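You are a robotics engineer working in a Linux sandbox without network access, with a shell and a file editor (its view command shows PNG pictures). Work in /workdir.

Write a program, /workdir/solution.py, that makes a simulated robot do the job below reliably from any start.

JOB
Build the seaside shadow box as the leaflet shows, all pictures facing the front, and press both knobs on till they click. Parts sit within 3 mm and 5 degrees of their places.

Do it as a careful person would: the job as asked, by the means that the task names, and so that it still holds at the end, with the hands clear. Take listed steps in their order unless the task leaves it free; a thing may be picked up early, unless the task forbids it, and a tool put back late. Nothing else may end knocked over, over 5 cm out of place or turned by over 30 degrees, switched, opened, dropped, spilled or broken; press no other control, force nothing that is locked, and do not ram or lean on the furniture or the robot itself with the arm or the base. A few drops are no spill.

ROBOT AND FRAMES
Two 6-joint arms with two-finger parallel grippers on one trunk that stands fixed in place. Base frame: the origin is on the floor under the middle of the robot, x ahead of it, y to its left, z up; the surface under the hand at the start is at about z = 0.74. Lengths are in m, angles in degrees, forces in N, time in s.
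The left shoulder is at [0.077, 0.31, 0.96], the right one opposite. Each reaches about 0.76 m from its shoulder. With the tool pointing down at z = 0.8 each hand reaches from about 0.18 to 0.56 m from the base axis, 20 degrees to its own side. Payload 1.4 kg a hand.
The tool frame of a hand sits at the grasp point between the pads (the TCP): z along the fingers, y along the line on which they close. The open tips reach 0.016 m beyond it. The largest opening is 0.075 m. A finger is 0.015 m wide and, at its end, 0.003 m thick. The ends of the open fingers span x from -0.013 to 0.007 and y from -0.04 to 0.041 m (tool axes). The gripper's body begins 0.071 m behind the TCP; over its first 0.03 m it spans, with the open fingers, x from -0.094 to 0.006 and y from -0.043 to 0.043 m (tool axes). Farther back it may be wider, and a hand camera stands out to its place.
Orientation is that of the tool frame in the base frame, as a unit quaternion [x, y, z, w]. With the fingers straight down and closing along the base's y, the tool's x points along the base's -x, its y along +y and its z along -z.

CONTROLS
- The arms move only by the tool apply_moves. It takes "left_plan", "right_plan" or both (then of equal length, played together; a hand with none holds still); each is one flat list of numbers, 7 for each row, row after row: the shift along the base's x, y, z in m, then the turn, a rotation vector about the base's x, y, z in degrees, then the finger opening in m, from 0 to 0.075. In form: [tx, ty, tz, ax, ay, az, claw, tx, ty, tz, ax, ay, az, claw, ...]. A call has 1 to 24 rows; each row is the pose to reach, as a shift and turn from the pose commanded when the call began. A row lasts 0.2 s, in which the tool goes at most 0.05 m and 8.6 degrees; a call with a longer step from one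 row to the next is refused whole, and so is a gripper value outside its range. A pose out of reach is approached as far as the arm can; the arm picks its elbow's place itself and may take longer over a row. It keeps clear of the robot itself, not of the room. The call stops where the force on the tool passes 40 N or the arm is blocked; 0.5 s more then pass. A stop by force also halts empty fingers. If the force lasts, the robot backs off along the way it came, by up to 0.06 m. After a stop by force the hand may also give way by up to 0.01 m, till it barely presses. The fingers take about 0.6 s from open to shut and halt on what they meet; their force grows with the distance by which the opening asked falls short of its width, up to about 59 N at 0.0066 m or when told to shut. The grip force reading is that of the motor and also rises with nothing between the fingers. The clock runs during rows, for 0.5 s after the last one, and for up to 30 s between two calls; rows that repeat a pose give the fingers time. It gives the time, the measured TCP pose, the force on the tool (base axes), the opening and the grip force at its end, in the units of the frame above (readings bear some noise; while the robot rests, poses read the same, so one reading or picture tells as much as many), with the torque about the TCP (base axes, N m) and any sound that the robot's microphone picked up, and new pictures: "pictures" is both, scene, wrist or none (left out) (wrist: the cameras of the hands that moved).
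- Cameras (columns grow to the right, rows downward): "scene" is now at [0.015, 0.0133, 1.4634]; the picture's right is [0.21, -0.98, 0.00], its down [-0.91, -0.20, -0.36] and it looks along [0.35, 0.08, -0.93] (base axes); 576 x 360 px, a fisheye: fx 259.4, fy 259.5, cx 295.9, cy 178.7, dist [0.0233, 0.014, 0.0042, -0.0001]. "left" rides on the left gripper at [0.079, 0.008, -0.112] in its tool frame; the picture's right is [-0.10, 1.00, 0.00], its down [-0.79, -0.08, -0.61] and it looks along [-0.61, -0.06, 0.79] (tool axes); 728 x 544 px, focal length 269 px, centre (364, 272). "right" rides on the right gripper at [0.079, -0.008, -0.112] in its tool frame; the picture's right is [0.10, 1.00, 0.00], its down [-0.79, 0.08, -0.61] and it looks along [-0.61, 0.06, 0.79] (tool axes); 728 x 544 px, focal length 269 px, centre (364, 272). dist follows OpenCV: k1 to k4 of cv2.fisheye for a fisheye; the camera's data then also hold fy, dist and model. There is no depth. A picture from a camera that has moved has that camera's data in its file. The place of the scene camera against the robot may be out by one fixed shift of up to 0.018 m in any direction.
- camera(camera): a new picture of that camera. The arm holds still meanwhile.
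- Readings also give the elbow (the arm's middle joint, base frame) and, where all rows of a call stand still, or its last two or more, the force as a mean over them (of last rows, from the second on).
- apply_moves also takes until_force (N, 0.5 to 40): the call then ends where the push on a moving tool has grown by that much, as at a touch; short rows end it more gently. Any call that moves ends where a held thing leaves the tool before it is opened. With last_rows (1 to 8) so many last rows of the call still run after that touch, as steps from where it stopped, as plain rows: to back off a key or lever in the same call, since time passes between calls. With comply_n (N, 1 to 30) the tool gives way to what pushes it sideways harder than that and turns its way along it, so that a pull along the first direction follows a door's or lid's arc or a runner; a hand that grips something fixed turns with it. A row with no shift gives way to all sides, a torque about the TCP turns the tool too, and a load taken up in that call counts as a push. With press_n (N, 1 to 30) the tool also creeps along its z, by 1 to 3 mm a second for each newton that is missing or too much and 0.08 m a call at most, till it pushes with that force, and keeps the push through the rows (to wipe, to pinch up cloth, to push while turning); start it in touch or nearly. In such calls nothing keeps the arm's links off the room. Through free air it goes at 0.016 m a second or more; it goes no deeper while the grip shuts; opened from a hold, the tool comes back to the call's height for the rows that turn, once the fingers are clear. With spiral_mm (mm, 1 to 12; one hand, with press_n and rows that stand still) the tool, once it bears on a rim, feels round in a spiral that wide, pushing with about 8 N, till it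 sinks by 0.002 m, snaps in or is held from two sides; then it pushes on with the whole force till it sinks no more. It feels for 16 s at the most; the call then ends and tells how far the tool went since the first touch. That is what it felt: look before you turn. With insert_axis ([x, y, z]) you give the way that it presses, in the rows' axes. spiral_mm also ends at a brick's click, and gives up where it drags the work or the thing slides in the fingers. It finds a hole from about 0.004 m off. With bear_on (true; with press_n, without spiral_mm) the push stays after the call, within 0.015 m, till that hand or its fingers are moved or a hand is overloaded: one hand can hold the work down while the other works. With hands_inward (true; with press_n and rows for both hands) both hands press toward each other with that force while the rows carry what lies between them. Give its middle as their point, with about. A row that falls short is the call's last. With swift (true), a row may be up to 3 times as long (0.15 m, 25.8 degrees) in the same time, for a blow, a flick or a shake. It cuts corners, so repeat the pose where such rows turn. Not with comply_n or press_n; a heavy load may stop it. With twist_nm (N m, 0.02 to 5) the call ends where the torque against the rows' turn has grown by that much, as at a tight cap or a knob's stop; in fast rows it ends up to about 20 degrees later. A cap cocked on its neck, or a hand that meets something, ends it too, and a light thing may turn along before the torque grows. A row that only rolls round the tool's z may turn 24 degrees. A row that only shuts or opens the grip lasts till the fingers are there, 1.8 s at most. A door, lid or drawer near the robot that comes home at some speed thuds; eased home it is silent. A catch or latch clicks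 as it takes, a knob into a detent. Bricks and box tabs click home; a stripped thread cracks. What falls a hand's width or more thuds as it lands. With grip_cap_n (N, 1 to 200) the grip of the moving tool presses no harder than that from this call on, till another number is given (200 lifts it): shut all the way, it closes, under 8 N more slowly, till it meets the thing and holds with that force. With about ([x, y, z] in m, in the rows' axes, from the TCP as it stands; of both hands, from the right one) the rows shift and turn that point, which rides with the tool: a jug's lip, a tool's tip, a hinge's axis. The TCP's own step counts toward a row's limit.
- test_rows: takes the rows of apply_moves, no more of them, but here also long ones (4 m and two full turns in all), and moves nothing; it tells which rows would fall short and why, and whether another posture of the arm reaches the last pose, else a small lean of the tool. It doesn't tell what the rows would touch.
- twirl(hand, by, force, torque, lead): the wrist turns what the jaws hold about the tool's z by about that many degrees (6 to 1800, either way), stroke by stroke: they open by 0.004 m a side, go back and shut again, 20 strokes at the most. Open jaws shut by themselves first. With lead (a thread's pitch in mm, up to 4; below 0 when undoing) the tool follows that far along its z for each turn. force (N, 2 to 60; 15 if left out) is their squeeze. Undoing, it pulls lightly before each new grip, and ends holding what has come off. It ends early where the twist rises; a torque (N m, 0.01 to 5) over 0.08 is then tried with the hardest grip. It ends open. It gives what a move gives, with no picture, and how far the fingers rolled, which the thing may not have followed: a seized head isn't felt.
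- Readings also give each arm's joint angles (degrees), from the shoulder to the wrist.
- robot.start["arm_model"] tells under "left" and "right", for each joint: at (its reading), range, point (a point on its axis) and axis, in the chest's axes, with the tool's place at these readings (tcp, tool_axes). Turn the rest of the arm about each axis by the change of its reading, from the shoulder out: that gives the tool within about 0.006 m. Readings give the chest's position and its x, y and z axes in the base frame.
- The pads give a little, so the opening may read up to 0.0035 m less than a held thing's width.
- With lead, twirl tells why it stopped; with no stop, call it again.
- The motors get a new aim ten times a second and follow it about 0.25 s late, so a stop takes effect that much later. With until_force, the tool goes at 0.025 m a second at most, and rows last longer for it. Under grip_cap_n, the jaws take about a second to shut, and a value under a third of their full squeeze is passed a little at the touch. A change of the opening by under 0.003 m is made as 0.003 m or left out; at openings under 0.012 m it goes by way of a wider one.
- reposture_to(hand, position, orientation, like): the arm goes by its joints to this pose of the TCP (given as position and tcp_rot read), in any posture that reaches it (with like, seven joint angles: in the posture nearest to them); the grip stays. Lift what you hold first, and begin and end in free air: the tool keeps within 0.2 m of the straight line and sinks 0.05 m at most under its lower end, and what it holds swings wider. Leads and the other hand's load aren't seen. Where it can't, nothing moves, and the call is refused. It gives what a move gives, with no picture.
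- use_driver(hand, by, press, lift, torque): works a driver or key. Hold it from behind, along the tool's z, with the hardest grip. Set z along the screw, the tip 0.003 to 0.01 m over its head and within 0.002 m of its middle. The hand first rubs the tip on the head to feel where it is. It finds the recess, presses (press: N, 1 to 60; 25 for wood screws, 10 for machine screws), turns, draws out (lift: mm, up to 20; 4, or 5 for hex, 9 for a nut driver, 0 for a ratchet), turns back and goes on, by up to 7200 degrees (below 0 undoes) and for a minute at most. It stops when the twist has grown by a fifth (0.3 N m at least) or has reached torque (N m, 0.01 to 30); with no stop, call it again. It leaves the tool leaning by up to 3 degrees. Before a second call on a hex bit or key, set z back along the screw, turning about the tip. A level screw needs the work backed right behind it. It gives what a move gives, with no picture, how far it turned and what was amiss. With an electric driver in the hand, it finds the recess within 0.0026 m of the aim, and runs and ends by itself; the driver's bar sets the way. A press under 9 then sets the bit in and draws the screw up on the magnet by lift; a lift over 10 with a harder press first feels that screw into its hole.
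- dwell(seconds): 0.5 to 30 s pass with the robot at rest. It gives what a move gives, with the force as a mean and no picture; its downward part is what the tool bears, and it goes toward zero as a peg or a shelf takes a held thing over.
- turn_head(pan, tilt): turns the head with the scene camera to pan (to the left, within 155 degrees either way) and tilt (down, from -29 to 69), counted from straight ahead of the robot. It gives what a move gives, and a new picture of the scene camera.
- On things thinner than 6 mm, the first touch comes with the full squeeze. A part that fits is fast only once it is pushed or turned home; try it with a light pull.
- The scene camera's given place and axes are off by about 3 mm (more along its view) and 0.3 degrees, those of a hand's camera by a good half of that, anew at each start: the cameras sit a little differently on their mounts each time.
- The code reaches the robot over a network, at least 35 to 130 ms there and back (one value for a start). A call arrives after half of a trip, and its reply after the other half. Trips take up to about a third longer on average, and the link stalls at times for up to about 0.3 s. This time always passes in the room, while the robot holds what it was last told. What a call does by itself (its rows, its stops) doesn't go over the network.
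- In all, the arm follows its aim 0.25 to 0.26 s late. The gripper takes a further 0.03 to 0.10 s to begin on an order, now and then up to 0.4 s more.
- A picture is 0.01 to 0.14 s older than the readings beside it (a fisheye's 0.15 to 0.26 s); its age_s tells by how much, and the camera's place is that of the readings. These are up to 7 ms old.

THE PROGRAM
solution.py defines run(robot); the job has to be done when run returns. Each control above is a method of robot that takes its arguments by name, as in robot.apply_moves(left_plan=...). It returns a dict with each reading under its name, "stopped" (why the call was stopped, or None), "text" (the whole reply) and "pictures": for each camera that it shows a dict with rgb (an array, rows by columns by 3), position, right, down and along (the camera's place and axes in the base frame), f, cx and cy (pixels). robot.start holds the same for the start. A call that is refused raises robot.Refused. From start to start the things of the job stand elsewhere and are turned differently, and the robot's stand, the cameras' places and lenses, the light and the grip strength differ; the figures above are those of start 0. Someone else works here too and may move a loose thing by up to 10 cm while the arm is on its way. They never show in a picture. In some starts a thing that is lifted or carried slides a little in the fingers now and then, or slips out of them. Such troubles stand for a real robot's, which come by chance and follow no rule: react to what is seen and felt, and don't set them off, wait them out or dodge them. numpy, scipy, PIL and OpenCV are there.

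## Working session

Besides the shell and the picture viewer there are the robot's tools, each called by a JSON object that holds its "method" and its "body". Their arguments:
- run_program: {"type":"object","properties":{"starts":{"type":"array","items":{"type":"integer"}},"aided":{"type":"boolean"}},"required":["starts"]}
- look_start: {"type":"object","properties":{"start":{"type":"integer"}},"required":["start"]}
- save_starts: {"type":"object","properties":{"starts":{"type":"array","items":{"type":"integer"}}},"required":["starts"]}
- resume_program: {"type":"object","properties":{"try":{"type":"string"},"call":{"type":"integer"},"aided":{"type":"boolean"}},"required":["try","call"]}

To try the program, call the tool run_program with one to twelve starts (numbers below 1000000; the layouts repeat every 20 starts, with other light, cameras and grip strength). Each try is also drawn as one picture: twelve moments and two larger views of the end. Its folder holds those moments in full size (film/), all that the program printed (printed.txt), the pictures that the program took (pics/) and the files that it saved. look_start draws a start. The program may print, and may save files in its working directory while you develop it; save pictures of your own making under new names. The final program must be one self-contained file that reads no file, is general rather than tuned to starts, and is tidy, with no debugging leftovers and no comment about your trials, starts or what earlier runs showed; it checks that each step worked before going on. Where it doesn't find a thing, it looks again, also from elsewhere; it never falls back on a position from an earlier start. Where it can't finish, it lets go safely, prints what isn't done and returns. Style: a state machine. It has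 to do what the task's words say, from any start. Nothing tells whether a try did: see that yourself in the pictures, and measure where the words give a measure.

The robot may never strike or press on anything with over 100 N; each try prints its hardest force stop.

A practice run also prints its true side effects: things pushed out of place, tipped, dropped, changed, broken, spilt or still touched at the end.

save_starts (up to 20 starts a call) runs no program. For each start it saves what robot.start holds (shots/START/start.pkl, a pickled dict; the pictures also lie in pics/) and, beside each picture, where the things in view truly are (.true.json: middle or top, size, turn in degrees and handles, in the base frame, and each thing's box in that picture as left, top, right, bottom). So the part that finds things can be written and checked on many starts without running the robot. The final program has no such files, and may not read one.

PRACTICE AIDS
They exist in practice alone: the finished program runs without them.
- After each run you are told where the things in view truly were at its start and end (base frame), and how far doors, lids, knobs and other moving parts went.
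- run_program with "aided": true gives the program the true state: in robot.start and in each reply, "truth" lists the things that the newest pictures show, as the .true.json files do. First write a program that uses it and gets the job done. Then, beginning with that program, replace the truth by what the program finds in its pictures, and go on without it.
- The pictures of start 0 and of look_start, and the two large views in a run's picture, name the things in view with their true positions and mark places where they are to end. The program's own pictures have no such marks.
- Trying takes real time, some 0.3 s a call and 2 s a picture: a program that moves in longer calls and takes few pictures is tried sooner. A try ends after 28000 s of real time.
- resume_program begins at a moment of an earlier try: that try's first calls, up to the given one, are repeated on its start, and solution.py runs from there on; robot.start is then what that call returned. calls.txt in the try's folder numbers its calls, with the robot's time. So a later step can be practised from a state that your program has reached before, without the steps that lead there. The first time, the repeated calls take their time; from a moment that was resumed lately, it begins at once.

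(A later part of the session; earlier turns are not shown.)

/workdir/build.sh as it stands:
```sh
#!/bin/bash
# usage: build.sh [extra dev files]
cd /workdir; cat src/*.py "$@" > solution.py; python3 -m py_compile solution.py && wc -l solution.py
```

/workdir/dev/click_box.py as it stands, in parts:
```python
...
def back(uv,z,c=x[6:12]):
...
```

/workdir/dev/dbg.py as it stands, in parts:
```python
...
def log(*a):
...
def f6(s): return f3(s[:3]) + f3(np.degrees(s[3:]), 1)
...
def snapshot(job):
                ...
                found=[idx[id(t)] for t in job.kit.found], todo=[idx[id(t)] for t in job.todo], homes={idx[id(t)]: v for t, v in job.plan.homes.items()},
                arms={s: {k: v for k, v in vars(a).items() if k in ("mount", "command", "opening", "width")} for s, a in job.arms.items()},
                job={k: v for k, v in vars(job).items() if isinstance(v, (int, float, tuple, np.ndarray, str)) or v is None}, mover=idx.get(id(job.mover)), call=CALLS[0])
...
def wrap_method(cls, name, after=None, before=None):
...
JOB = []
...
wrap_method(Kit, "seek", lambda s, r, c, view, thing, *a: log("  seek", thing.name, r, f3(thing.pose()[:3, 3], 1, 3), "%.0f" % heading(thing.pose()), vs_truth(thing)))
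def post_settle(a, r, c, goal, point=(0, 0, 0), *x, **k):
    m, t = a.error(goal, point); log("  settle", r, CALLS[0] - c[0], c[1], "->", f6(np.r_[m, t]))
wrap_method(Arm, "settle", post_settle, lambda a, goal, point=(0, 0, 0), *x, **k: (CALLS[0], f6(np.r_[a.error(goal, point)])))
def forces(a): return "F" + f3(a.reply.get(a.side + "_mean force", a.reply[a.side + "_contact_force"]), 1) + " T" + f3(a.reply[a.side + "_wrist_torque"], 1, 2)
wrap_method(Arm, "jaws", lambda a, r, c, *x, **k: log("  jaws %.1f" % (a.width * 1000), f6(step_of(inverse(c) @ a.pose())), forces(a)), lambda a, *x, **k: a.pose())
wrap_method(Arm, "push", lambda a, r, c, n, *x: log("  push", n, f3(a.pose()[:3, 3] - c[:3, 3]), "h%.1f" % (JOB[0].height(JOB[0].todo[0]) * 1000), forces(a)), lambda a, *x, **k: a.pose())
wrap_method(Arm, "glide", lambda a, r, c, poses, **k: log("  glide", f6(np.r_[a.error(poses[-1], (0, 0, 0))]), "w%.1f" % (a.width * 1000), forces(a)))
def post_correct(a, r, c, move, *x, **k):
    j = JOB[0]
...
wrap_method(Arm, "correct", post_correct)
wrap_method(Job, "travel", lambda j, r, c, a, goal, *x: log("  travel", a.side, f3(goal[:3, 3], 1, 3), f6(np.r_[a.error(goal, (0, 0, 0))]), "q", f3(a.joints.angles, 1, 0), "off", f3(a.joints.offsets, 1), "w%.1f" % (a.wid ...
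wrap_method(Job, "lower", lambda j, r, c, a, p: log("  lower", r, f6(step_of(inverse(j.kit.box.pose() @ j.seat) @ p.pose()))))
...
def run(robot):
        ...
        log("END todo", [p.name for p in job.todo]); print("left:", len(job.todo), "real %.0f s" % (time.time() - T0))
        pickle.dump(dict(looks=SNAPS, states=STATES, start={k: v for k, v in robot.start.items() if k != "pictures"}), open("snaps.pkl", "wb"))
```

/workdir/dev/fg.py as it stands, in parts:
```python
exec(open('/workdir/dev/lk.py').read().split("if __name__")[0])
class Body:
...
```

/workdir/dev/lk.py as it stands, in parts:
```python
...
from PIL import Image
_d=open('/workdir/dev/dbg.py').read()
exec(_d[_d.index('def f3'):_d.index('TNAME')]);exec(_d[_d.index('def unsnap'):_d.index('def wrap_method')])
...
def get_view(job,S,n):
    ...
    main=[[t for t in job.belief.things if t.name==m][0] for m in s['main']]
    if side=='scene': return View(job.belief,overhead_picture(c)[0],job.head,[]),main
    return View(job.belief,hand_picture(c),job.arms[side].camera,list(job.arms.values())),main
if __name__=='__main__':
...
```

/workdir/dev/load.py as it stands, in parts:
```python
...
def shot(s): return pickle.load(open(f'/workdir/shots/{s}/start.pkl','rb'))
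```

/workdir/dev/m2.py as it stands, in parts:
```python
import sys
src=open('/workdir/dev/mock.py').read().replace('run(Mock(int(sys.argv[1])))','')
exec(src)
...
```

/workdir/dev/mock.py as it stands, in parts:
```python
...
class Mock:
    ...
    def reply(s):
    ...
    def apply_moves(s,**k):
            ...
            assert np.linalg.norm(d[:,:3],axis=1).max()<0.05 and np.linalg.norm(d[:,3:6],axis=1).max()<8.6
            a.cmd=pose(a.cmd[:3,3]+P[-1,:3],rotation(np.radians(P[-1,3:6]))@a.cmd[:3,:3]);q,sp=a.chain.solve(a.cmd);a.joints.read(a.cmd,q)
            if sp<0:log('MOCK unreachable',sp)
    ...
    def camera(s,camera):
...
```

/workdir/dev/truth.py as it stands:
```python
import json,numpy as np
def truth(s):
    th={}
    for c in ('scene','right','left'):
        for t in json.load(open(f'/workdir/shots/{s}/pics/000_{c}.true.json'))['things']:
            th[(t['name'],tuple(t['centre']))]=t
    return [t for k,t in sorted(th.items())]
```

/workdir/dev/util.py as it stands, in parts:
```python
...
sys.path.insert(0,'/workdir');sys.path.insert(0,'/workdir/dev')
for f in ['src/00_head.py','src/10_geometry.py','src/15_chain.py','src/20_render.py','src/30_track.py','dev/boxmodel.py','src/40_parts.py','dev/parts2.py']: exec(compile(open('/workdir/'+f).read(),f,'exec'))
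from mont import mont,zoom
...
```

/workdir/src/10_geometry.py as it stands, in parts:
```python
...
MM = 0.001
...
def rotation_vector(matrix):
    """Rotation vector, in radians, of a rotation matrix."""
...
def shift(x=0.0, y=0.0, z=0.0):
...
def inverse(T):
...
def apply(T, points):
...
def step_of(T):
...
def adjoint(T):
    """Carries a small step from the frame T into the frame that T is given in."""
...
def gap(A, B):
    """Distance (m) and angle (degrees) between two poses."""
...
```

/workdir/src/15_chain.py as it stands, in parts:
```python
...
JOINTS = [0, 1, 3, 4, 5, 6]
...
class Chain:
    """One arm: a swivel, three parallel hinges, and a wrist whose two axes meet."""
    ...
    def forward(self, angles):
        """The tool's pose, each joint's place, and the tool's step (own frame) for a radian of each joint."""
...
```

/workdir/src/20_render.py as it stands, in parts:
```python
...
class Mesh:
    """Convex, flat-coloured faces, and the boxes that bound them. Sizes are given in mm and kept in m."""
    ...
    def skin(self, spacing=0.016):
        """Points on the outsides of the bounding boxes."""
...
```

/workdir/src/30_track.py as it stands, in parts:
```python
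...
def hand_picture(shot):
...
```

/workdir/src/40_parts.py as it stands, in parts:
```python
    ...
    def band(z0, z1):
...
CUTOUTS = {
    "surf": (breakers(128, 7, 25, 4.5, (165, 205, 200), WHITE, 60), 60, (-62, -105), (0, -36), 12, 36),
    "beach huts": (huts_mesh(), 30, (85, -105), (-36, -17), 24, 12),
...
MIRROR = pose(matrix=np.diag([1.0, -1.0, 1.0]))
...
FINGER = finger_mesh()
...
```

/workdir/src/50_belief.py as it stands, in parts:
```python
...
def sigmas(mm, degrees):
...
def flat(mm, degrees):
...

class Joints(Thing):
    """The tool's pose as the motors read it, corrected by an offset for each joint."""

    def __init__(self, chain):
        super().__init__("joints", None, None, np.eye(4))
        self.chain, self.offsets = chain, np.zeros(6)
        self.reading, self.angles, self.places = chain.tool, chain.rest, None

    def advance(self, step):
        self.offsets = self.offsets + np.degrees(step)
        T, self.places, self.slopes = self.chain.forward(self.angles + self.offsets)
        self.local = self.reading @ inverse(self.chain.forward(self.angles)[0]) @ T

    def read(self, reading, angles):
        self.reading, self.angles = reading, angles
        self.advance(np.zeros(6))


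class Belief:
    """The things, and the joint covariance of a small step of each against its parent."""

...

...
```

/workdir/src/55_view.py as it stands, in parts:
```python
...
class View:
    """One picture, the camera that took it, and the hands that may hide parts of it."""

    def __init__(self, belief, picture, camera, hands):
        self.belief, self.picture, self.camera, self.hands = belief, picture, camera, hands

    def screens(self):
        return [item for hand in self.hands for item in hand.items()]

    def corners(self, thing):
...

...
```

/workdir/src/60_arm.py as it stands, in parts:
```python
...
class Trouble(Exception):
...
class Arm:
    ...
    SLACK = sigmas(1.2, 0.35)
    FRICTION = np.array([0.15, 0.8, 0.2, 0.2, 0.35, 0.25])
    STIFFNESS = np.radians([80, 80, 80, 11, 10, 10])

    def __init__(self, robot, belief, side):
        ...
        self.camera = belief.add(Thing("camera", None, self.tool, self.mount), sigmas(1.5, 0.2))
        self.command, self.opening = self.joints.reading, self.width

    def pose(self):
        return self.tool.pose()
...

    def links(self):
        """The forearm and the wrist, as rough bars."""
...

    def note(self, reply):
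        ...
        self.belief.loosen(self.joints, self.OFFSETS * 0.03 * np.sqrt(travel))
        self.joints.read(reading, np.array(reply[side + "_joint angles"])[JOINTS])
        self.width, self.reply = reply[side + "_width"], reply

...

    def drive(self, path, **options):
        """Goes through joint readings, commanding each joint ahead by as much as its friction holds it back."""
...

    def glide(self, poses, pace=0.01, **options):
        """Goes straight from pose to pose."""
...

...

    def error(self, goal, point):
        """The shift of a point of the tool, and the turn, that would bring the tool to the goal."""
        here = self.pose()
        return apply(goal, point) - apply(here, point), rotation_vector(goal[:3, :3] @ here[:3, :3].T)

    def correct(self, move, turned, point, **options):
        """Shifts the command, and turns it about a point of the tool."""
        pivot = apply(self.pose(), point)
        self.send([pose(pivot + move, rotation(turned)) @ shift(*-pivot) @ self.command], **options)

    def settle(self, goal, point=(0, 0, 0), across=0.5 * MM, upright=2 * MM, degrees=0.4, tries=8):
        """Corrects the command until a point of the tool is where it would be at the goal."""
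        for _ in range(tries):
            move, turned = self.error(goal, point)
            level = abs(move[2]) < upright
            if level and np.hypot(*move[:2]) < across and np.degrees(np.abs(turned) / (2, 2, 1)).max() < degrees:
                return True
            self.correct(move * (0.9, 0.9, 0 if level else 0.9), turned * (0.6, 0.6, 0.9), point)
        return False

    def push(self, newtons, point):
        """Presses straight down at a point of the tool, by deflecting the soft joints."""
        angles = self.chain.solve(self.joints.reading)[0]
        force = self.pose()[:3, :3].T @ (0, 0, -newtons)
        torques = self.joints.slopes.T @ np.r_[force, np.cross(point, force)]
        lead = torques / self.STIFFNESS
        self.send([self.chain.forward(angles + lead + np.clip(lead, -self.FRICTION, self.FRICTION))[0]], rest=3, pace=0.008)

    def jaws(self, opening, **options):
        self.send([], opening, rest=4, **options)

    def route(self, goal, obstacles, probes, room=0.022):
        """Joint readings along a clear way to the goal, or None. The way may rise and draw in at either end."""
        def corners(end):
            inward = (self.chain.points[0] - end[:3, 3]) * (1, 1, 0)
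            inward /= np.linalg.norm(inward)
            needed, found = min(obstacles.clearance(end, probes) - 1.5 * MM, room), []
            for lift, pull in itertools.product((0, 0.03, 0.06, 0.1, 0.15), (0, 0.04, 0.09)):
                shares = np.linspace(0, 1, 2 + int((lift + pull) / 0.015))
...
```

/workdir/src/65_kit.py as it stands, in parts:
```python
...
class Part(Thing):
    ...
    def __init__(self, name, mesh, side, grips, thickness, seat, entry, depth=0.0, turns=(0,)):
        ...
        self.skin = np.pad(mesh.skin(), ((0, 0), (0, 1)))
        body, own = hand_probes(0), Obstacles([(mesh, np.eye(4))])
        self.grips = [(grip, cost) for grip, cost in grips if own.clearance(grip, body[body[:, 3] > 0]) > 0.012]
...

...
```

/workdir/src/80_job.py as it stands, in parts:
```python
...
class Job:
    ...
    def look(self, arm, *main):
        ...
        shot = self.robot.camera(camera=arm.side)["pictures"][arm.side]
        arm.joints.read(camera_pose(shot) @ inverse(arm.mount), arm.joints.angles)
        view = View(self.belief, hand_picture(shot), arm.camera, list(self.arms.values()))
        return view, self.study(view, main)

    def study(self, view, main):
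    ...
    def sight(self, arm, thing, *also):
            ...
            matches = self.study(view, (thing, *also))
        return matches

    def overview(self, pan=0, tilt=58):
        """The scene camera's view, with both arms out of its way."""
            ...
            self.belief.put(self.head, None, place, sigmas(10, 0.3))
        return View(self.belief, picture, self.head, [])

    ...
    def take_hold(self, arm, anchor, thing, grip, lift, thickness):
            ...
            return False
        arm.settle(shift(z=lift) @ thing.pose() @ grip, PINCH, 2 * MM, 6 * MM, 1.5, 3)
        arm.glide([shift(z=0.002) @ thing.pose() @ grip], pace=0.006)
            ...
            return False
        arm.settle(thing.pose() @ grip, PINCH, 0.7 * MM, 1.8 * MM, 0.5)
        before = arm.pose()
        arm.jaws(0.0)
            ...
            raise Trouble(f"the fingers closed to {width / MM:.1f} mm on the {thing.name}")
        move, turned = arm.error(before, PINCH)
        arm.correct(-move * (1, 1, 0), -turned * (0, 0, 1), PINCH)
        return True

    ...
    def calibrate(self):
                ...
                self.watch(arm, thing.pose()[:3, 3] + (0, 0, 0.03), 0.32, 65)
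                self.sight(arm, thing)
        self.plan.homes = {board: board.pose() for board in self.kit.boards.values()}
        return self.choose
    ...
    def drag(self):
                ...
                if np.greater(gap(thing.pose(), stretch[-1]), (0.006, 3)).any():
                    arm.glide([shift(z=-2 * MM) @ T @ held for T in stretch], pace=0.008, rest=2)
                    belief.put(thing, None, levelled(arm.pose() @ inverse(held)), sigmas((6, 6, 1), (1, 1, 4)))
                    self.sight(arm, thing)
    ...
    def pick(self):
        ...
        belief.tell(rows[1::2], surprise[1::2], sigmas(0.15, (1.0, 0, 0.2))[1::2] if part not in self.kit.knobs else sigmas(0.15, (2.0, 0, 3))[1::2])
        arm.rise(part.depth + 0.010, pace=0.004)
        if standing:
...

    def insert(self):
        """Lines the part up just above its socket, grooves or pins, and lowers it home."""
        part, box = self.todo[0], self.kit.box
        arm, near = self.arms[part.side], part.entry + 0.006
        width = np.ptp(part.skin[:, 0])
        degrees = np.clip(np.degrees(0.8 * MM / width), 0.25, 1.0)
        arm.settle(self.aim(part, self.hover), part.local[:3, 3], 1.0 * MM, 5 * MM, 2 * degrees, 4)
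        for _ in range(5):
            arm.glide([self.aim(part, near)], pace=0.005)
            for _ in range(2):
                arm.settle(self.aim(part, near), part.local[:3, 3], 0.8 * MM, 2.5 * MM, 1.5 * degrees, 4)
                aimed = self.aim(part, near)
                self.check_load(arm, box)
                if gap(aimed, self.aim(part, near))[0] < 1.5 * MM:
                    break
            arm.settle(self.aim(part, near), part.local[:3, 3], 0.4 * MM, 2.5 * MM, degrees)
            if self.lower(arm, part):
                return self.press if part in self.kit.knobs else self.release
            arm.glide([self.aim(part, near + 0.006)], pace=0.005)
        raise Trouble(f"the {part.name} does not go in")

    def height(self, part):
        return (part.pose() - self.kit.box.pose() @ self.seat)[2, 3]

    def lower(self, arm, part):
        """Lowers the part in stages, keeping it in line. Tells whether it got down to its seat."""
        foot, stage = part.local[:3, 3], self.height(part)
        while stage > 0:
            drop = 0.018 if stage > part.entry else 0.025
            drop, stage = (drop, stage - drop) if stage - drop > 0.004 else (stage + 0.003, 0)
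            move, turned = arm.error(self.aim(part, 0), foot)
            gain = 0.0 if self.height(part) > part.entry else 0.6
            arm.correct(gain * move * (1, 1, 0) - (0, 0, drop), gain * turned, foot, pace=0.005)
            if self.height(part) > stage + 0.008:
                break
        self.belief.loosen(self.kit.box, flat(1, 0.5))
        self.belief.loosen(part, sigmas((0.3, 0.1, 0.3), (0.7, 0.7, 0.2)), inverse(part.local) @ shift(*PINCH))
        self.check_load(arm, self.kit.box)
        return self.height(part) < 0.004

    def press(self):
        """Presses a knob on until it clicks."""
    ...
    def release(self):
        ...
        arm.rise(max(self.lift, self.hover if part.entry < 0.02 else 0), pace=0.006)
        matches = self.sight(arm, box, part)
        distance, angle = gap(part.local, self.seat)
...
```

```bash
cd /workdir && python3 - <<'E'
exec(open('/workdir/dev/load.py').read())
np.set_printoptions(precision=1,suppress=True,linewidth=220,floatmode='fixed',sign=' ')
c=Chain(shot(0),'left')
for s in (0,2):
  D=pickle.load(open(f'/workdir/runs/011_start{s}/x1.pkl','rb'))
  for e in D[:45:4]:
    A,B=c.forward(e['cmd'])[0],c.forward(e['q'])[0];P=c.forward(e['cmd'])[1]
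    u,f=P[2]-P[1],P[3]-P[2]
    print(e['cmd'],e['raw'],(B-A)[:3,3]*1000,np.degrees(rotation_vector(B[:3,:3]@A[:3,:3].T)),round(u@f/np.linalg.norm(u)/np.linalg.norm(f),3),e['f'])
E
```

```text
[ 45.5  66.4  24.1  86.0  90.8   5.9] [ 45.3  67.2  23.7  78.8  90.3   5.4] [ 22.0 -21.6  -6.9] [-5.1 -4.5 -0.3] 0.984 [1.5, -1.4, -0.6]
[ 45.1  65.9  24.1  86.0  89.7   5.1] [ 45.2  66.3  24.8  79.2  89.8   5.4] [ 18.0 -18.7  -8.5] [-4.0 -4.1  0.3] 0.984 [1.2, -1.1, -2.0]
[ 45.3  66.6  24.1  86.0  89.7   5.3] [ 45.3  65.9  27.3  79.9  89.8   5.3] [ 11.6 -11.1  -9.9] [-2.5 -2.5  0.1] 0.984 [-2.1, 1.7, -3.2]
[ 46.3  65.0  23.5  86.0  90.4   4.8] [ 46.3  64.7  25.7  79.9  90.1   5.3] [ 13.0 -14.2  -8.0] [-3.3 -2.7  0.5] 0.986 [2.5, -3.5, -0.3]
[ 46.0  67.1  23.7  85.3  89.5   6.9] [ 46.1  66.0  24.8  78.6  89.6   6.8] [ 17.8 -19.1   1.9] [-4.6 -4.7 -0.1] 0.985 [-4.2, 4.1, -2.0]
[ 45.5  65.2  23.5  85.8  89.5   6.4] [ 45.8  65.8  23.2  78.0  89.6   6.7] [ 21.9 -25.2  -5.3] [-5.3 -5.3 -0.0] 0.986 [-3.4, 2.8, -1.6]
[ 45.5  65.3  23.5  86.0  89.6   4.8] [ 45.4  65.5  24.6  79.6  89.6   5.3] [ 16.5 -16.3  -8.1] [-3.5 -3.5  0.4] 0.986 [2.8, -2.8, -0.5]
[ 45.0  64.9  23.6  86.0  89.2   4.3] [ 45.1  65.4  23.9  79.1  89.4   4.7] [ 19.6 -20.2  -6.4] [-4.2 -4.3  0.4] 0.985 [2.6, -3.9, -1.5]
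[ 44.6  65.5  23.5  85.9  90.6   3.7] [ 44.7  65.1  23.3  78.0  90.3   4.1] [ 23.0 -25.2   3.2] [-6.2 -5.8  0.2] 0.986 [-4.1, 4.0, -2.7]
[ 45.2  66.6  22.8  86.0  90.4   4.0] [ 45.0  69.4  20.9  78.1  90.3   3.9] [ 26.0 -24.1 -17.0] [-5.1 -4.9  0.0] 0.988 [-9.9, 8.8, -5.3]
[ 45.3  66.6  23.2  85.9  90.6   4.9] [ 45.1  66.6  21.1  77.5  90.4   4.8] [ 30.6 -29.6   8.4] [-7.6 -7.3 -0.1] 0.987 [-3.8, 5.1, -1.4]
[ 44.9  67.8  22.5  86.0  89.7   6.0] [ 44.9  68.4  23.0  78.1  89.9   5.9] [ 21.8 -21.7  -8.6] [-4.6 -4.9 -0.2] 0.988 [-0.3, -0.2, -1.5]
[ 45.5  66.4  24.2  86.0  90.6   5.9] [ 45.4  65.3  26.2  81.7  90.2   5.7] [ 8.7 -9.7 -0.8] [-2.6 -2.2 -0.2] 0.984 [1.2, -1.0, 0.6]
[ 45.1  65.8  24.2  86.0  89.6   5.1] [ 45.2  65.5  24.0  80.4  89.9   5.2] [ 17.2 -17.9   2.2] [-4.2 -4.4  0.0] 0.984 [-4.6, 3.1, -1.4]
[ 45.3  66.5  24.2  86.0  89.6   5.3] [ 45.3  66.5  25.3  81.3  89.8   5.2] [ 11.8 -10.7  -5.9] [-2.4 -2.6 -0.0] 0.983 [2.3, -2.5, -0.3]
[ 46.3  64.9  23.6  86.0  90.3   4.8] [ 46.2  65.0  24.1  81.2  89.9   5.2] [ 12.8 -13.5  -3.2] [-3.3 -2.6  0.5] 0.985 [3.7, -2.9, -1.3]
[ 46.0  67.0  23.7  85.3  89.5   6.9] [ 46.0  66.6  23.3  80.2  89.7   6.9] [ 16.9 -16.7   3.5] [-4.0 -4.2  0.0] 0.985 [0.2, 1.0, -1.1]
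[ 45.5  65.1  23.6  85.8  89.5   6.5] [ 45.7  65.2  25.1  81.5  89.5   6.5] [  7.8 -10.8  -8.0] [-2.0 -1.9 -0.1] 0.985 [2.4, -1.8, -1.4]
[ 45.5  65.3  23.5  86.0  89.6   4.8] [ 45.4  65.1  25.1  81.5  89.5   4.9] [10.2 -9.9 -6.7] [-2.1 -2.1  0.2] 0.986 [2.7, -2.2, -0.7]
[ 45.0  64.8  23.7  86.0  89.2   4.4] [ 45.1  64.5  26.0  81.8  89.3   4.3] [ 7.3 -8.4 -7.5] [-1.6 -1.7 -0.1] 0.985 [2.6, -3.1, -1.5]
[ 44.6  65.5  23.5  85.9  90.6   3.7] [ 44.7  64.9  24.2  80.8  89.9   3.7] [ 12.1 -16.2   1.3] [-4.0 -3.0 -0.3] 0.986 [-1.7, 1.8, -1.0]
[ 45.2  66.6  22.9  86.0  90.4   4.0] [ 45.0  65.4  23.9  80.6  90.2   3.8] [ 15.4 -14.3   3.9] [-4.1 -3.8 -0.2] 0.987 [-4.7, 4.5, -0.6]
[ 45.3  66.5  23.3  85.9  90.6   4.9] [ 45.1  66.0  24.3  81.0  90.2   4.4] [ 13.5 -12.3  -1.2] [-3.3 -3.0 -0.4] 0.986 [0.9, -1.5, -0.6]
[ 44.9  67.8  22.5  86.0  89.7   6.0] [ 44.9  67.6  23.6  80.1  89.7   5.8] [ 15.1 -15.6  -4.4] [-3.5 -3.6 -0.3] 0.988 [-1.5, 3.6, -2.2]
```

```bash
cd /workdir && python3 - <<'E'
s=open('src/50_belief.py').read()
a=s.index('class Joints');b=s.index('class Belief')
s=s[:a]+'''class Joints(Thing):
    """The tool's pose as the motors read it, corrected by an offset for each joint."""

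    def __init__(self, chain):
        super().__init__("joints", None, None, np.eye(4))
        self.chain, self.offsets = chain, np.zeros(6)
        self.reading, self.angles, self.places = chain.tool, chain.rest, None

    def advance(self, step):
        self.offsets = self.offsets + np.degrees(step)
        self.local, self.places, self.slopes = self.chain.forward(self.angles + self.offsets)

    def read(self, reading):
        self.reading, self.angles = reading, self.chain.solve(reading)[0]
        self.advance(np.zeros(6))


'''+s[b:]
open('src/50_belief.py','w').write(s)

s=open('src/60_arm.py').read()
s=s.replace('''    FRICTION = np.array([0.15, 0.8, 0.2, 0.2, 0.35, 0.25])
''','''    FRICTION = np.array([0.13, 0.5, 0.2, 0.15, 0.24, 0.18])
    SCATTER, LEAST_STEP = np.radians([0.1, 0.14, 0.18, 0.16, 0.12, 0.13]), 0.06
''')
s=s.replace('''        self.command, self.opening = self.joints.reading, self.width
''','''        self.command, self.opening = self.joints.reading, self.width
        self.friction, self.sag = self.FRICTION, np.zeros(6)
''')
s=s.replace('''self.joints.read(reading, np.array(reply[side + "_joint angles"])[JOINTS])''','self.joints.read(reading)')
a=s.index('    def drive(');b=s.index('    def glide(')
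s=s[:a]+'''    def drive(self, path, free=True, **options):
        """Goes through joint readings, commanding each joint ahead by as much as its friction holds it back.

        A joint that is to stay is commanded to the middle of its friction band. In free air, the
        error that remains tells how wide the bands are and where they lie.
        """
        reached, ways, commands = self.joints.angles, np.zeros(6), []
        for angles in path:
            moving = np.abs(angles - reached) > self.LEAST_STEP
            ways = np.where(moving, np.sign(angles - reached), ways)
            reached = np.where(moving, angles, reached)
            aim = np.clip(reached + self.sag + ways * self.friction, *(self.chain.limits + (0.5, -0.5)).T)
            commands.append(self.chain.forward(aim)[0])
        self.send(commands, **options)
        if free:
            short = np.clip(reached - self.joints.angles, -0.4, 0.4) * np.abs(ways)
            self.sag = np.clip(self.sag + 0.3 * short, -0.8, 0.8)
            self.friction = np.clip(self.friction + 0.1 * short * ways, 0.5 * self.FRICTION, 2 * self.FRICTION)

'''+s[b:]
a=s.index('    def error(');b=s.index('    def jaws(')
s=s[:a]+'''    def error(self, goal, point):
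        """The step that would bring a point of the tool to the goal, and that point's step for a radian of each joint.

        Both are given in level axes: along the fingers' faces, across them, and up.
        """
        here, along = self.pose(), np.cross(goal[:3, 1], (0, 0, 1))
        along /= np.linalg.norm(along)
        axes = np.array([along, np.cross((0, 0, 1), along), (0, 0, 1)])
        step = np.r_[axes @ (apply(goal, point) - apply(here, point)), axes @ rotation_vector(goal[:3, :3] @ here[:3, :3].T)]
        return step, adjoint(inverse(pose(apply(here, point), axes.T)) @ self.joints.pose()) @ self.joints.slopes

    def step_to(self, goal, point, tolerance, **options):
        """One small move toward the goal. As each joint that moves adds some scatter, only the useful ones do."""
        step, slopes = self.error(goal, point)
        step, slopes, best = step / tolerance, slopes / tolerance[:, None], (np.inf, None)
        for used in list(itertools.product((0, 1), repeat=6))[1:]:
            change = np.linalg.lstsq(slopes * used, step, rcond=None)[0]
            change *= np.degrees(np.abs(change)) > self.LEAST_STEP
            scatter = (slopes * self.SCATTER * (change != 0)) ** 2
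            cost = ((step - slopes @ change) ** 2).sum() + 0.5 * scatter.sum() + 1e3 * (not change.any())
            best = min(best, (cost, np.degrees(change)), key=lambda option: option[0])
        self.drive([self.joints.angles + best[1]], **options)

    def settle(self, goal, point, tolerance, tries=8):
        """Corrects the arm until a point of the tool is within a tolerance of where it would be at the goal."""
        for _ in range(tries):
            if (np.abs(self.error(goal, point)[0]) < tolerance).all():
                return
            self.step_to(goal, point, tolerance)

    def push(self, newtons, point):
        """Presses straight down at a point of the tool, by deflecting the soft joints."""
        force = self.pose()[:3, :3].T @ (0, 0, -newtons)
        lead = self.joints.slopes.T @ np.r_[force, np.cross(point, force)] / self.STIFFNESS
        aim = self.joints.angles + self.sag + lead + np.clip(lead, -self.friction, self.friction)
        self.send([self.chain.forward(aim)[0]], rest=3, pace=0.008)

'''+s[b:]
s=s.replace('''    def links(self):''','''    def fingers(self):
        return Mesh().add(FINGER, shift(y=self.width / 2)).add(FINGER, MIRROR @ shift(y=self.width / 2))

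    def links(self):''')
open('src/60_arm.py','w').write(s)

s=open('src/55_view.py').read()
s=s.replace('''    """One picture, the camera that took it, and the hands that may hide parts of it."""

    def __init__(self, belief, picture, camera, hands):
        self.belief, self.picture, self.camera, self.hands = belief, picture, camera, hands

    def screens(self):
        return [item for hand in self.hands for item in hand.items()]
''','''    """One picture, the camera that took it, and a function that lists the items that may hide parts of it."""

    def __init__(self, belief, picture, camera, screens=list):
        self.belief, self.picture, self.camera, self.screens = belief, picture, camera, screens
''')
open('src/55_view.py','w').write(s)

s=open('src/40_parts.py').read()
s=s.replace('(0, -36), 12, 36)','(0, -36), 14, 36)')
open('src/40_parts.py','w').write(s)

s=open('src/80_job.py').read()
s=s.replace('''inverse(arm.mount), arm.joints.angles)
        view = View(self.belief, hand_picture(shot), arm.camera, list(self.arms.values()))
        return view, self.study(view, main)
''','''inverse(arm.mount))
        view = View(self.belief, hand_picture(shot), arm.camera, self.hands)
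        return view, self.study(view, main)

    def hands(self):
        return [item for arm in self.arms.values() for item in arm.items()]

    def find_fingers(self, arm, view):
        """Fits the camera's place on the hand to the outline of the open fingers."""
        arm.tool.mesh = arm.fingers()
        close_up = View(self.belief, view.picture, arm.camera, lambda: arm.items()[2:])
        return close_up.study([arm.tool], self.kit.things(), doubt=3)[arm.tool].seen
''')
s=s.replace('''        return matches

    def overview''','''        return view, matches

    def overview''')
s=s.replace('matches = self.sight(arm, box, part)','matches = self.sight(arm, box, part)[1]')
s=s.replace("return View(self.belief, picture, self.head, [])","return View(self.belief, picture, self.head)")
s=s.replace('''                self.sight(arm, thing)
        self.plan.homes''','''                self.find_fingers(arm, self.sight(arm, thing)[0])
        self.plan.homes''')
s=s.replace("PINCH, 2 * MM, 6 * MM, 1.5, 3)","PINCH, sigmas((3, 2, 6), 1.5), 3)")
s=s.replace("PINCH, 0.7 * MM, 1.8 * MM, 0.5)\n        before = arm.pose()","PINCH, sigmas((1.5, 0.5, 1.5), (0.8, 1.5, 0.5)))")
s=s.replace('''        move, turned = arm.error(before, PINCH)
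        arm.correct(-move * (1, 1, 0), -turned * (0, 0, 1), PINCH)
''','')
a=s.index('    def insert(');b=s.index('    def press(')
s=s[:a]+'''    def insert(self):
        """Lines the part up just above its socket, grooves or pins, and lowers it home."""
        part, box = self.todo[0], self.kit.box
        arm, near, foot = self.arms[part.side], part.entry + 0.004, part.local[:3, 3]
        arm.settle(self.aim(part, self.hover), foot, sigmas((2, 2, 6), 1.5), 3)
        for _ in range(6):
            arm.glide([self.aim(part, near + 0.002)], pace=0.006)
            for _ in range(3):
                arm.settle(self.aim(part, near), foot, 2 * part.fit, 4)
                aimed = self.aim(part, near)
                self.check_load(arm, box)
                if gap(aimed, self.aim(part, near))[0] < 1.5 * MM:
                    break
            arm.settle(self.aim(part, near - MM), foot, part.fit)
            if self.lower(arm, part):
                return self.press if part in self.kit.knobs else self.release
            arm.glide([self.aim(part, near + 0.004)], pace=0.005)
        raise Trouble(f"the {part.name} does not go in")

    def height(self, part):
        return (part.pose() - self.kit.box.pose() @ self.seat)[2, 3]

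    def lower(self, arm, part):
        """Lowers the part step by step, keeping it in line. Tells whether it got down to its seat."""
        stalls = 0
        while stalls < 3 and self.height(part) > 0.5 * MM:
            height = self.height(part)
            drop = 0.015 if 0.02 < height < part.entry - 0.008 else 0.005 + 0.002 * stalls
            arm.step_to(self.aim(part, height - drop), part.local[:3, 3], part.fit * (1, 1, 0.5, 1, 1, 1), free=False)
            stalls = stalls + 1 if height - self.height(part) < 1.2 * MM else 0
            if stalls and height < 0.002:
                break
        self.belief.loosen(self.kit.box, flat(1, 0.5))
        self.belief.loosen(part, sigmas((0.3, 0.1, 0.3), (0.7, 0.7, 0.2)), inverse(part.local) @ shift(*PINCH))
        self.check_load(arm, self.kit.box)
        return self.height(part) < 0.003

'''+s[b:]
s=s.replace("pace=0.008, rest=2)\n                    belief.put","pace=0.008, rest=2, free=False)\n                    belief.put")
s=s.replace("arm.rise(part.depth + 0.010, pace=0.004)","arm.rise(part.depth + 0.010, pace=0.004)")
open('src/80_job.py','w').write(s)

s=open('src/65_kit.py').read()
s=s.replace('''        body, own = hand_probes''','''        self.fit = sigmas((0.5, 0.5, 1.5), (1.0, 0.7, min(np.degrees(MM / np.ptp(self.skin[:, 0])), 2)))
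        body, own = hand_probes''')
open('src/65_kit.py','w').write(s)

s=open('dev/dbg.py').read()
a=s.index('def post_settle');b=s.index('def forces')
s=s[:a]+'''def post_settle(a, r, c, goal, point, *x, **k): log("  settle", CALLS[0] - c[0], c[1], "->", f6(a.error(goal, point)[0]))
wrap_method(Arm, "settle", post_settle, lambda a, goal, point, *x, **k: (CALLS[0], f6(a.error(goal, point)[0])))
'''+s[b:]
s=s.replace("f6(np.r_[a.error(poses[-1], (0, 0, 0))])","f6(a.error(poses[-1], (0, 0, 0))[0])").replace("f6(np.r_[a.error(goal, (0, 0, 0))])","f6(a.error(goal, (0, 0, 0))[0])")
a=s.index('def post_correct');b=s.index('wrap_method(Job, "travel"')
s=s[:a]+'''def post_step(a, r, c, *x, **k):
    j = JOB[0]
    if k.get("free") is False and j.load(a) and j.seat is not None:
        p = j.load(a); log("   down", f6(step_of(inverse(j.kit.box.pose() @ j.seat) @ p.pose())), forces(a))
wrap_method(Arm, "step_to", post_step)
DRIVES = []
wrap_method(Arm, "drive", lambda a, r, c, path, **k: DRIVES.append(dict(side=a.side, start=c[0], goal=path[-1], n=len(path), end=a.joints.angles, cmd=a.chain.solve(a.command)[0], sag=c[1], friction=c[2], free=k.get("free", True))), lambda a, *x, **k: (a.joints.angles, a.sag, a.friction))
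wrap_method(Job, "find_fingers", lambda j, r, c, a, v: log("  fingers", r, f6(step_of(inverse(a.mount) @ a.camera.local))))
'''+s[b:]
s=s.replace('("mount", "command", "opening", "width")','("mount", "command", "opening", "width", "sag", "friction")').replace("dict(looks=SNAPS,","dict(drives=DRIVES, looks=SNAPS,")
open('dev/dbg.py','w').write(s)
s=open('dev/lk.py').read()
s=s.replace("job.head,[])","job.head)").replace("list(job.arms.values()))","job.hands)")
open('dev/lk.py','w').write(s)
s=open('dev/mock.py').read()
s=s.replace("a.joints.read(a.cmd,q)","a.joints.read(a.cmd)")
open('dev/mock.py','w').write(s)
E
grep -n "View(" dev/*.py | cut -c1-150; time python3 dev/mock.py 0; grep -E "TROUBLE|END|Error|MOCK|fingers" /tmp/mock/log.txt | cut -c1-150; sed -n 20,45p /tmp/mock/log.txt | cut -c1-200
```

```text
dev/lk.py:22:    if side=='scene': return View(job.belief,overhead_picture(c)[0],job.head),main
dev/lk.py:23:    return View(job.belief,hand_picture(c),job.arms[side].camera,job.hands),main
dev/s1.py:8:    view=View(belief,P,cam,[])Traceback (most recent call last):
  File "/workdir/dev/mock.py", line 44, in <module>
    run(Mock(int(sys.argv[1])))
        ~~~~^^^^^^^^^^^^^^^^^^
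  File "/workdir/dev/mock.py", line 8, in __init__
    s.start=shot(n);s.kit,s.arms,_=setup(n);rng=np.random.default_rng(n);s.held={};s.rep=dict(s.start)
                                   ~~~~~^^^
  File "<string>", line 17, in setup
TypeError: Joints.read() takes 2 positional arguments but 3 were given

real	0m0.883s
user	0m0.682s
sys	0m0.096s
```

```bash
cd /workdir && grep -n "\.read(" dev/pl.py; sed -i -E 's/(joints\.read\([^;]*),[a-z_.]+\)/\1)/' dev/pl.py; grep -n "\.read(" dev/pl.py; sed -i 's/View(belief,P,cam,\[\])/View(belief,P,cam)/' dev/s1.py; time python3 dev/mock.py 0; grep -E "TROUBLE|END|Error|MOCK|fingers" /tmp/mock/log.txt | cut -c1-150; sed -n 20,45p /tmp/mock/log.txt | cut -c1-200
```

```text
1:exec(open('/workdir/dev/load.py').read())
17:        g=shift(0.186,0.48*sg,0.99)@turn('z',55*sg)@DOWN;a.joints.read(g,a.chain.solve(g)[0])
1:exec(open('/workdir/dev/load.py').read())
17:        g=shift(0.186,0.48*sg,0.99)@turn('z',55*sg)@DOWN;a.joints.read(g,a.chain.solve(g)[0])Traceback (most recent call last):
  File "/workdir/dev/mock.py", line 44, in <module>
    run(Mock(int(sys.argv[1])))
        ~~~~^^^^^^^^^^^^^^^^^^
  File "/workdir/dev/mock.py", line 8, in __init__
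    s.start=shot(n);s.kit,s.arms,_=setup(n);rng=np.random.default_rng(n);s.held={};s.rep=dict(s.start)
                                   ~~~~~^^^
  File "<string>", line 17, in setup
TypeError: Joints.read() takes 2 positional arguments but 3 were given

real	0m0.590s
user	0m0.570s
sys	0m0.067s
```

```bash
cd /workdir && sed -i 's/a.joints.read(g,a.chain.solve(g)\[0\])/a.joints.read(g)/' dev/pl.py; time python3 dev/mock.py 0; grep -E "TROUBLE|END|Error|MOCK|fingers" /tmp/mock/log.txt | cut -c1-150; sed -n 20,45p /tmp/mock/log.txt | cut -c1-200; ./build.sh dev/dbg.py
```

```text
left: 0 real 52 s
   7    6   fingers True (0.0 -0.1 0.1)(-0.0 -0.0 -0.0)
   9    7   fingers True (0.1 -0.0 0.1)(-0.0 -0.0 0.0)
  13    8   fingers True (0.1 -0.1 0.0)(-0.0 -0.0 0.0)
  16    9   fingers True (-0.0 -0.1 0.1)(-0.0 0.0 0.0)
 453   52 END todo []
  12    7   travel left (0.336 0.254 0.957) (-1.4 0.2 1.7)(-0.3 -0.2 0.0) q (9 6 103 65 90 5) off (0.0 0.0 0.0 0.0 0.0 0.0) w75.0
  13    8   look#2 cutout board 500:1.00 d25.8 (-2.7 7.2 0.7)(0.6 1.1 -1.3)  
  13    8   fingers True (0.1 -0.1 0.0)(-0.0 -0.0 0.0)
  15    8   travel left (0.309 -0.087 0.954) (-0.0 0.7 2.4)(-0.2 -0.7 0.3) q (64 51 38 83 103 -20) off (-0.4 -0.2 0.3 0.4 -1.0 0.7) w75.0
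  16    9   look#3 box 500:1.00 d3.2 (-0.6 -3.9 0.6)(-0.1 -0.2 0.1)  
  16    9   fingers True (-0.0 -0.1 0.1)(-0.0 0.0 0.0)
  16    9 STATE pick surf x36 lean-15 yaw-0
  18    9   travel left (0.277 0.269 0.804) (-1.4 -2.3 1.3)(-0.3 -0.0 -0.3) q (8 4 143 34 106 95) off (-0.1 -0.1 0.3 0.3 -1.0 1.0) w22.0
  19   10   look#4 cutout board 500:1.00 d4.6 (1.3 -0.3 -0.2)(-0.1 0.0 -0.1)  | surf 337:1.00 d3.3 (1.0 -0.2 0.0)(-0.1 0.0 -0.1)  
  20   10   settle 1 (-2.4 -2.2 1.4)(-0.2 -0.1 -0.4) -> (0.7 0.7 0.7)(0.6 -0.2 0.0)
  21   10   glide (-0.2 -1.3 0.9)(-0.3 0.1 0.1) w22.0 F(-0.1 -0.7 -0.1) T(0.00 -0.03 -0.02)
  22   10   look#5 cutout board 500:1.00 d1.8 (0.1 0.0 0.0)(-0.0 0.0 -0.0)  | surf 327:1.00 d1.1 (0.1 0.0 0.0)(-0.0 0.0 0.0)  
  23   10   settle 1 (-0.3 -1.4 -1.1)(-0.3 0.1 0.1) -> (0.2 -0.0 0.2)(-0.1 -0.1 0.1)
  24   10   jaws 4.0 (0.0 0.0 0.0)(0.0 0.0 0.0) F(-0.1 -0.7 -0.1) T(0.00 -0.03 -0.02)
  25   10   glide (0.6 2.0 -2.6)(0.6 -0.2 0.0) w4.0 F(-0.1 -0.7 -0.1) T(0.00 -0.03 -0.02)
  26   10   look#6 cutout board 500:1.00 d2.5 (0.1 -0.0 -0.0)(-0.0 0.0 -0.0)  | surf 95:0.19 d0.8 (-0.0 -0.0 -0.0)(-0.0 0.0 0.0)  
  26   10 STATE carry surf in hand (-0.2 0.0 -0.2)(0.0 -0.1 -0.0)
  28   10   travel left (0.370 -0.064 0.903) (0.2 1.0 -2.6)(0.1 0.4 0.3) q (50 45 59 61 88 -12) off (-0.1 -0.1 0.3 0.3 -1.0 1.1) w4.0
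  29   11   look#7 box 500:1.00 d3.2 (-0.2 -1.0 0.0)(0.0 -0.1 0.1)  | surf 95:0.14 d0.8 (-0.0 -0.0 -0.0)(-0.0 0.0 0.0)  
  29   11 STATE insert surf 
  30   11   settle 1 (0.5 2.4 -6.9)(0.0 0.6 0.5) -> (0.2 -0.5 1.9)(-0.4 -0.1 -0.2)
  31   11   glide (0.6 -0.1 1.5)(0.2 -0.2 0.1) w4.0 F(-0.1 -0.7 -0.1) T(0.00 -0.03 -0.02)
  31   11   settle 0 (0.7 0.1 -0.4)(0.2 -0.2 0.1) -> (0.7 0.1 -0.4)(0.2 -0.2 0.1)
  32   11   look#8 box 500:1.00 d3.1 (-0.0 -0.0 0.1)(-0.0 -0.0 0.0)  | surf 89:0.13 d0.8 (-0.0 0.0 0.0)(0.0 0.0 -0.0)  
  34   11   settle 2 (0.7 0.1 -1.2)(0.2 -0.2 0.1) -> (0.5 -0.0 0.3)(0.2 -0.3 0.1)
  35   11    down (-0.1 -0.2 5.9)(0.2 -0.4 -0.1) F(-0.1 -0.7 -0.1) T(0.00 -0.03 -0.02)
2079 solution.py
real	0m52.862s
user	1m13.179s
sys	0m1.254s
```

{"method": "run_program", "body": {"starts": [0,1,2,3], "aided": true}}

```text
start 0: the program ran to its end; ended at 440 s after 274 calls; force stops 0; side effects: sb pier is still touched; picture: runs/012_start0/film.png
truly, at the start (base frame, m): shadow box frame middle [0.357, -0.117, 0.8], turned 119.0 degrees; surf cutout middle [0.278, 0.306, 0.76], turned -92.0 degrees; beach hut cutout middle [0.274, 0.159, 0.77], turned -92.0 degrees; boat cutout middle [0.329, 0.157, 0.778], turned -92.0 degrees; wave cutout middle [0.333, 0.304, 0.765], turned -92.0 degrees; pier cutout middle [0.394, 0.315, 0.778], turned -92.0 degrees; lighthouse cutout middle [0.389, 0.145, 0.791], turned -92.0 degrees; big wheel cutout middle [0.391, 0.225, 0.791], turned -92.0 degrees; striped side panel middle [0.468, 0.304, 0.792], turned -92.0 degrees; striped side panel middle [0.465, 0.172, 0.792], turned -92.0 degrees; sky panel middle [0.501, -0.369, 0.792], turned -91.0 degrees; clear pane middle [0.446, -0.368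, 0.792], turned -91.0 degrees; top frame middle [0.303, -0.344, 0.77], turned 141.0 degrees; corner knob middle [0.301, -0.481, 0.756], turned 65.0 degrees; corner knob middle [0.463, -0.497, 0.756], turned 167.0 degrees; cutout board middle [0.382, 0.241, 0.75], turned -92.0 degrees
truly, at the end (base frame, m): shadow box frame middle [0.354, -0.064, 0.8], turned 45.0 degrees; surf cutout middle [0.379, -0.09, 0.766], turned 45.0 degrees; beach hut cutout middle [0.34, -0.102, 0.776], turned 45.0 degrees; wave cutout middle [0.353, -0.064, 0.771], turned 45.0 degrees; pier cutout middle [0.318, -0.074, 0.792], turned 44.0 degrees; lighthouse cutout middle [0.389, 0.146, 0.791], turned -92.0 degrees; big wheel cutout middle [0.391, 0.226, 0.791], turned -91.0 degrees; striped side panel middle [0.468, 0.304, 0.792], turned -91.0 degrees; striped side panel middle [0.464, 0.173, 0.792], turned -91.0 degrees; sky panel middle [0.501, -0.369, 0.792], turned -91.0 degrees; clear pane middle [0.446, -0.368, 0.792], turned -91.0 degrees; top frame middle [0.303, -0.344, 0.77], turned 141.0 degrees; corner knob middle [0.301, -0.481, 0.756], turned 65.0 degrees; corner knob middle [0.463, -0.497, 0.756], turned 167.0 degrees; cutout board middle [0.381, 0.241, 0.75], turned -91.0 degrees; panel board middle [0.385, -0.396, 0.75], turned -91.0 degrees
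Trouble: the pier does not go in
left: 10 real 517 s

start 1: the program ran to its end; ended at 83 s after 33 calls; force stops 0; side effects: sb frame is still touched; picture: runs/012_start1/film.png
truly, at the start (base frame, m): shadow box frame middle [0.527, -0.14, 0.8], turned -23.0 degrees; surf cutout middle [0.389, 0.238, 0.76], turned -92.0 degrees; beach hut cutout middle [0.384, 0.091, 0.77], turned -92.0 degrees; boat cutout middle [0.439, 0.09, 0.778], turned -92.0 degrees; wave cutout middle [0.444, 0.237, 0.765], turned -92.0 degrees; pier cutout middle [0.504, 0.248, 0.778], turned -92.0 degrees; lighthouse cutout middle [0.499, 0.078, 0.791], turned -92.0 degrees; big wheel cutout middle [0.502, 0.158, 0.791], turned -92.0 degrees; striped side panel middle [0.579, 0.236, 0.792], turned -92.0 degrees; striped side panel middle [0.575, 0.104, 0.792], turned -92.0 degrees; sky panel middle [0.594, -0.396, 0.792], turned -83.0 degrees; clear pane middle [0.539, -0.402, 0.792], turned -83.0 degrees; top frame middle [0.409, -0.392, 0.769], turned -29.0 degrees; corner knob middle [0.411, -0.553, 0.756], turned -83.0 degrees; corner knob middle [0.459, -0.538, 0.756], turned 110.0 degrees; panel board middle [0.483, -0.439, 0.75], turned -83.0 degrees
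truly, at the end (base frame, m): shadow box frame middle [0.451, -0.065, 0.807], turned -1.0 degrees; surf cutout middle [0.389, 0.238, 0.76], turned -92.0 degrees; beach hut cutout middle [0.384, 0.091, 0.77], turned -92.0 degrees; boat cutout middle [0.439, 0.09, 0.778], turned -92.0 degrees; wave cutout middle [0.444, 0.237, 0.765], turned -92.0 degrees; pier cutout middle [0.504, 0.248, 0.778], turned -92.0 degrees; lighthouse cutout middle [0.499, 0.078, 0.791], turned -92.0 degrees; big wheel cutout middle [0.502, 0.158, 0.791], turned -92.0 degrees; striped side panel middle [0.579, 0.236, 0.792], turned -92.0 degrees; striped side panel middle [0.575, 0.104, 0.792], turned -92.0 degrees; sky panel middle [0.594, -0.396, 0.792], turned -83.0 degrees; clear pane middle [0.539, -0.402, 0.792], turned -83.0 degrees; top frame middle [0.409, -0.392, 0.769], turned -29.0 degrees; cutout board middle [0.492, 0.173, 0.75], turned -92.0 degrees; panel board middle [0.483, -0.439, 0.75], turned -83.0 degrees; shadow box leaflet middle [0.775, -0.23, 0.873], turned -85.0 degrees
Trouble: the box is not in sight
left: 14 real 91 s

start 2: the program ran to its end; ended at 328 s after 241 calls; force stops 0; side effects: none; picture: runs/012_start2/film.png
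truly, at the start (base frame, m): shadow box frame middle [0.378, -0.082, 0.8], turned -69.0 degrees; surf cutout middle [0.231, 0.247, 0.76], turned -88.0 degrees; beach hut cutout middle [0.236, 0.1, 0.77], turned -88.0 degrees; boat cutout middle [0.291, 0.102, 0.778], turned -88.0 degrees; wave cutout middle [0.286, 0.249, 0.765], turned -88.0 degrees; pier cutout middle [0.346, 0.264, 0.778], turned -88.0 degrees; lighthouse cutout middle [0.351, 0.094, 0.791], turned -88.0 degrees; big wheel cutout middle [0.349, 0.174, 0.791], turned -88.0 degrees; striped side panel middle [0.421, 0.257, 0.792], turned -88.0 degrees; striped side panel middle [0.425, 0.125, 0.792], turned -88.0 degrees; sky panel middle [0.456, -0.392, 0.792], turned -92.0 degrees; clear pane middle [0.401, -0.39, 0.792], turned -92.0 degrees; top frame middle [0.294, -0.301, 0.761], turned -179.0 degrees; corner knob middle [0.309, -0.524, 0.756], turned -21.0 degrees; corner knob middle [0.417, -0.527, 0.756], turned -94.0 degrees; cutout board middle [0.338, 0.188, 0.75], turned -88.0 degrees
truly, at the end (base frame, m): shadow box frame middle [0.378, -0.082, 0.8], turned -69.0 degrees; surf cutout middle [0.344, -0.094, 0.766], turned -69.0 degrees; beach hut cutout middle [0.349, -0.054, 0.776], turned -69.0 degrees; boat cutout middle [0.375, -0.123, 0.784], turned -69.0 degrees; wave cutout middle [0.379, -0.081, 0.771], turned -69.0 degrees; pier cutout middle [0.384, -0.045, 0.784], turned -69.0 degrees; striped side panel middle [0.423, 0.257, 0.792], turned -88.0 degrees; striped side panel middle [0.428, 0.126, 0.792], turned -88.0 degrees; sky panel middle [0.456, -0.392, 0.792], turned -92.0 degrees; clear pane middle [0.401, -0.39, 0.792], turned -92.0 degrees; top frame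 middle [0.294, -0.301, 0.761], turned -179.0 degrees; corner knob middle [0.309, -0.524, 0.756], turned -21.0 degrees; shadow box leaflet middle [0.628, -0.105, 0.873], turned -88.0 degrees; cutout board middle [0.34, 0.189, 0.75], turned -88.0 degrees; panel board middle [0.34, -0.417, 0.75], turned -92.0 degrees; eyelet tin middle [0.465, -0.675, 0.755], turned -84.0 degrees
Trouble: the pier does not sit in its place
left: 10 real 372 s

start 3: the program ran to its end; ended at 70 s after 30 calls; force stops 0; side effects: none; picture: runs/012_start3/film.png
truly, at the start (base frame, m): shadow box frame middle [0.444, -0.122, 0.8], turned -64.0 degrees; surf cutout middle [0.292, 0.251, 0.76], turned -89.0 degrees; beach hut cutout middle [0.295, 0.104, 0.77], turned -89.0 degrees; boat cutout middle [0.35, 0.105, 0.778], turned -89.0 degrees; wave cutout middle [0.347, 0.252, 0.765], turned -89.0 degrees; pier cutout middle [0.407, 0.266, 0.778], turned -89.0 degrees; lighthouse cutout middle [0.41, 0.096, 0.791], turned -89.0 degrees; big wheel cutout middle [0.409, 0.176, 0.791], turned -89.0 degrees; striped side panel middle [0.482, 0.259, 0.792], turned -89.0 degrees; striped side panel middle [0.485, 0.127, 0.792], turned -89.0 degrees; sky panel middle [0.474, -0.415, 0.792], turned -92.0 degrees; clear pane middle [0.419, -0.413, 0.792], turned -92.0 degrees; top frame middle [0.26, -0.4, 0.768], turned -23.0 degrees; corner knob middle [0.297, -0.55, 0.756], turned 101.0 degrees; corner knob middle [0.349, -0.563, 0.756], turned 125.0 degrees; panel board middle [0.358, -0.441, 0.75], turned -92.0 degrees
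truly, at the end (base frame, m): shadow box frame middle [0.444, -0.122, 0.8], turned -64.0 degrees; surf cutout middle [0.411, -0.138, 0.766], turned -64.0 degrees; beach hut cutout middle [0.295, 0.104, 0.77], turned -89.0 degrees; boat cutout middle [0.35, 0.105, 0.778], turned -89.0 degrees; lighthouse cutout middle [0.41, 0.096, 0.791], turned -89.0 degrees; sky panel middle [0.474, -0.415, 0.792], turned -92.0 degrees; clear pane middle [0.419, -0.413, 0.792], turned -92.0 degrees; top frame middle [0.26, -0.4, 0.768], turned -23.0 degrees; corner knob middle [0.297, -0.55, 0.756], turned 101.0 degrees; corner knob middle [0.349, -0.563, 0.756], turned 125.0 degrees; shadow box leaflet middle [0.689, -0.052, 0.873], turned -99.0 degrees; panel board middle [0.358, -0.441, 0.75], turned -92.0 degrees; cutout board middle [0.399, 0.191, 0.75], turned -89.0 degrees; red tape gun middle [0.399, -0.778, 0.769], turned 0.0 degrees; eyelet tin middle [0.515, -0.675, 0.755], turned -84.0 degrees
Trouble: the left arm was stopped: stopped in row 13 (left hand): the held thing left the tool; the commanded pose is now the measured one
left: 14 real 83 s
```

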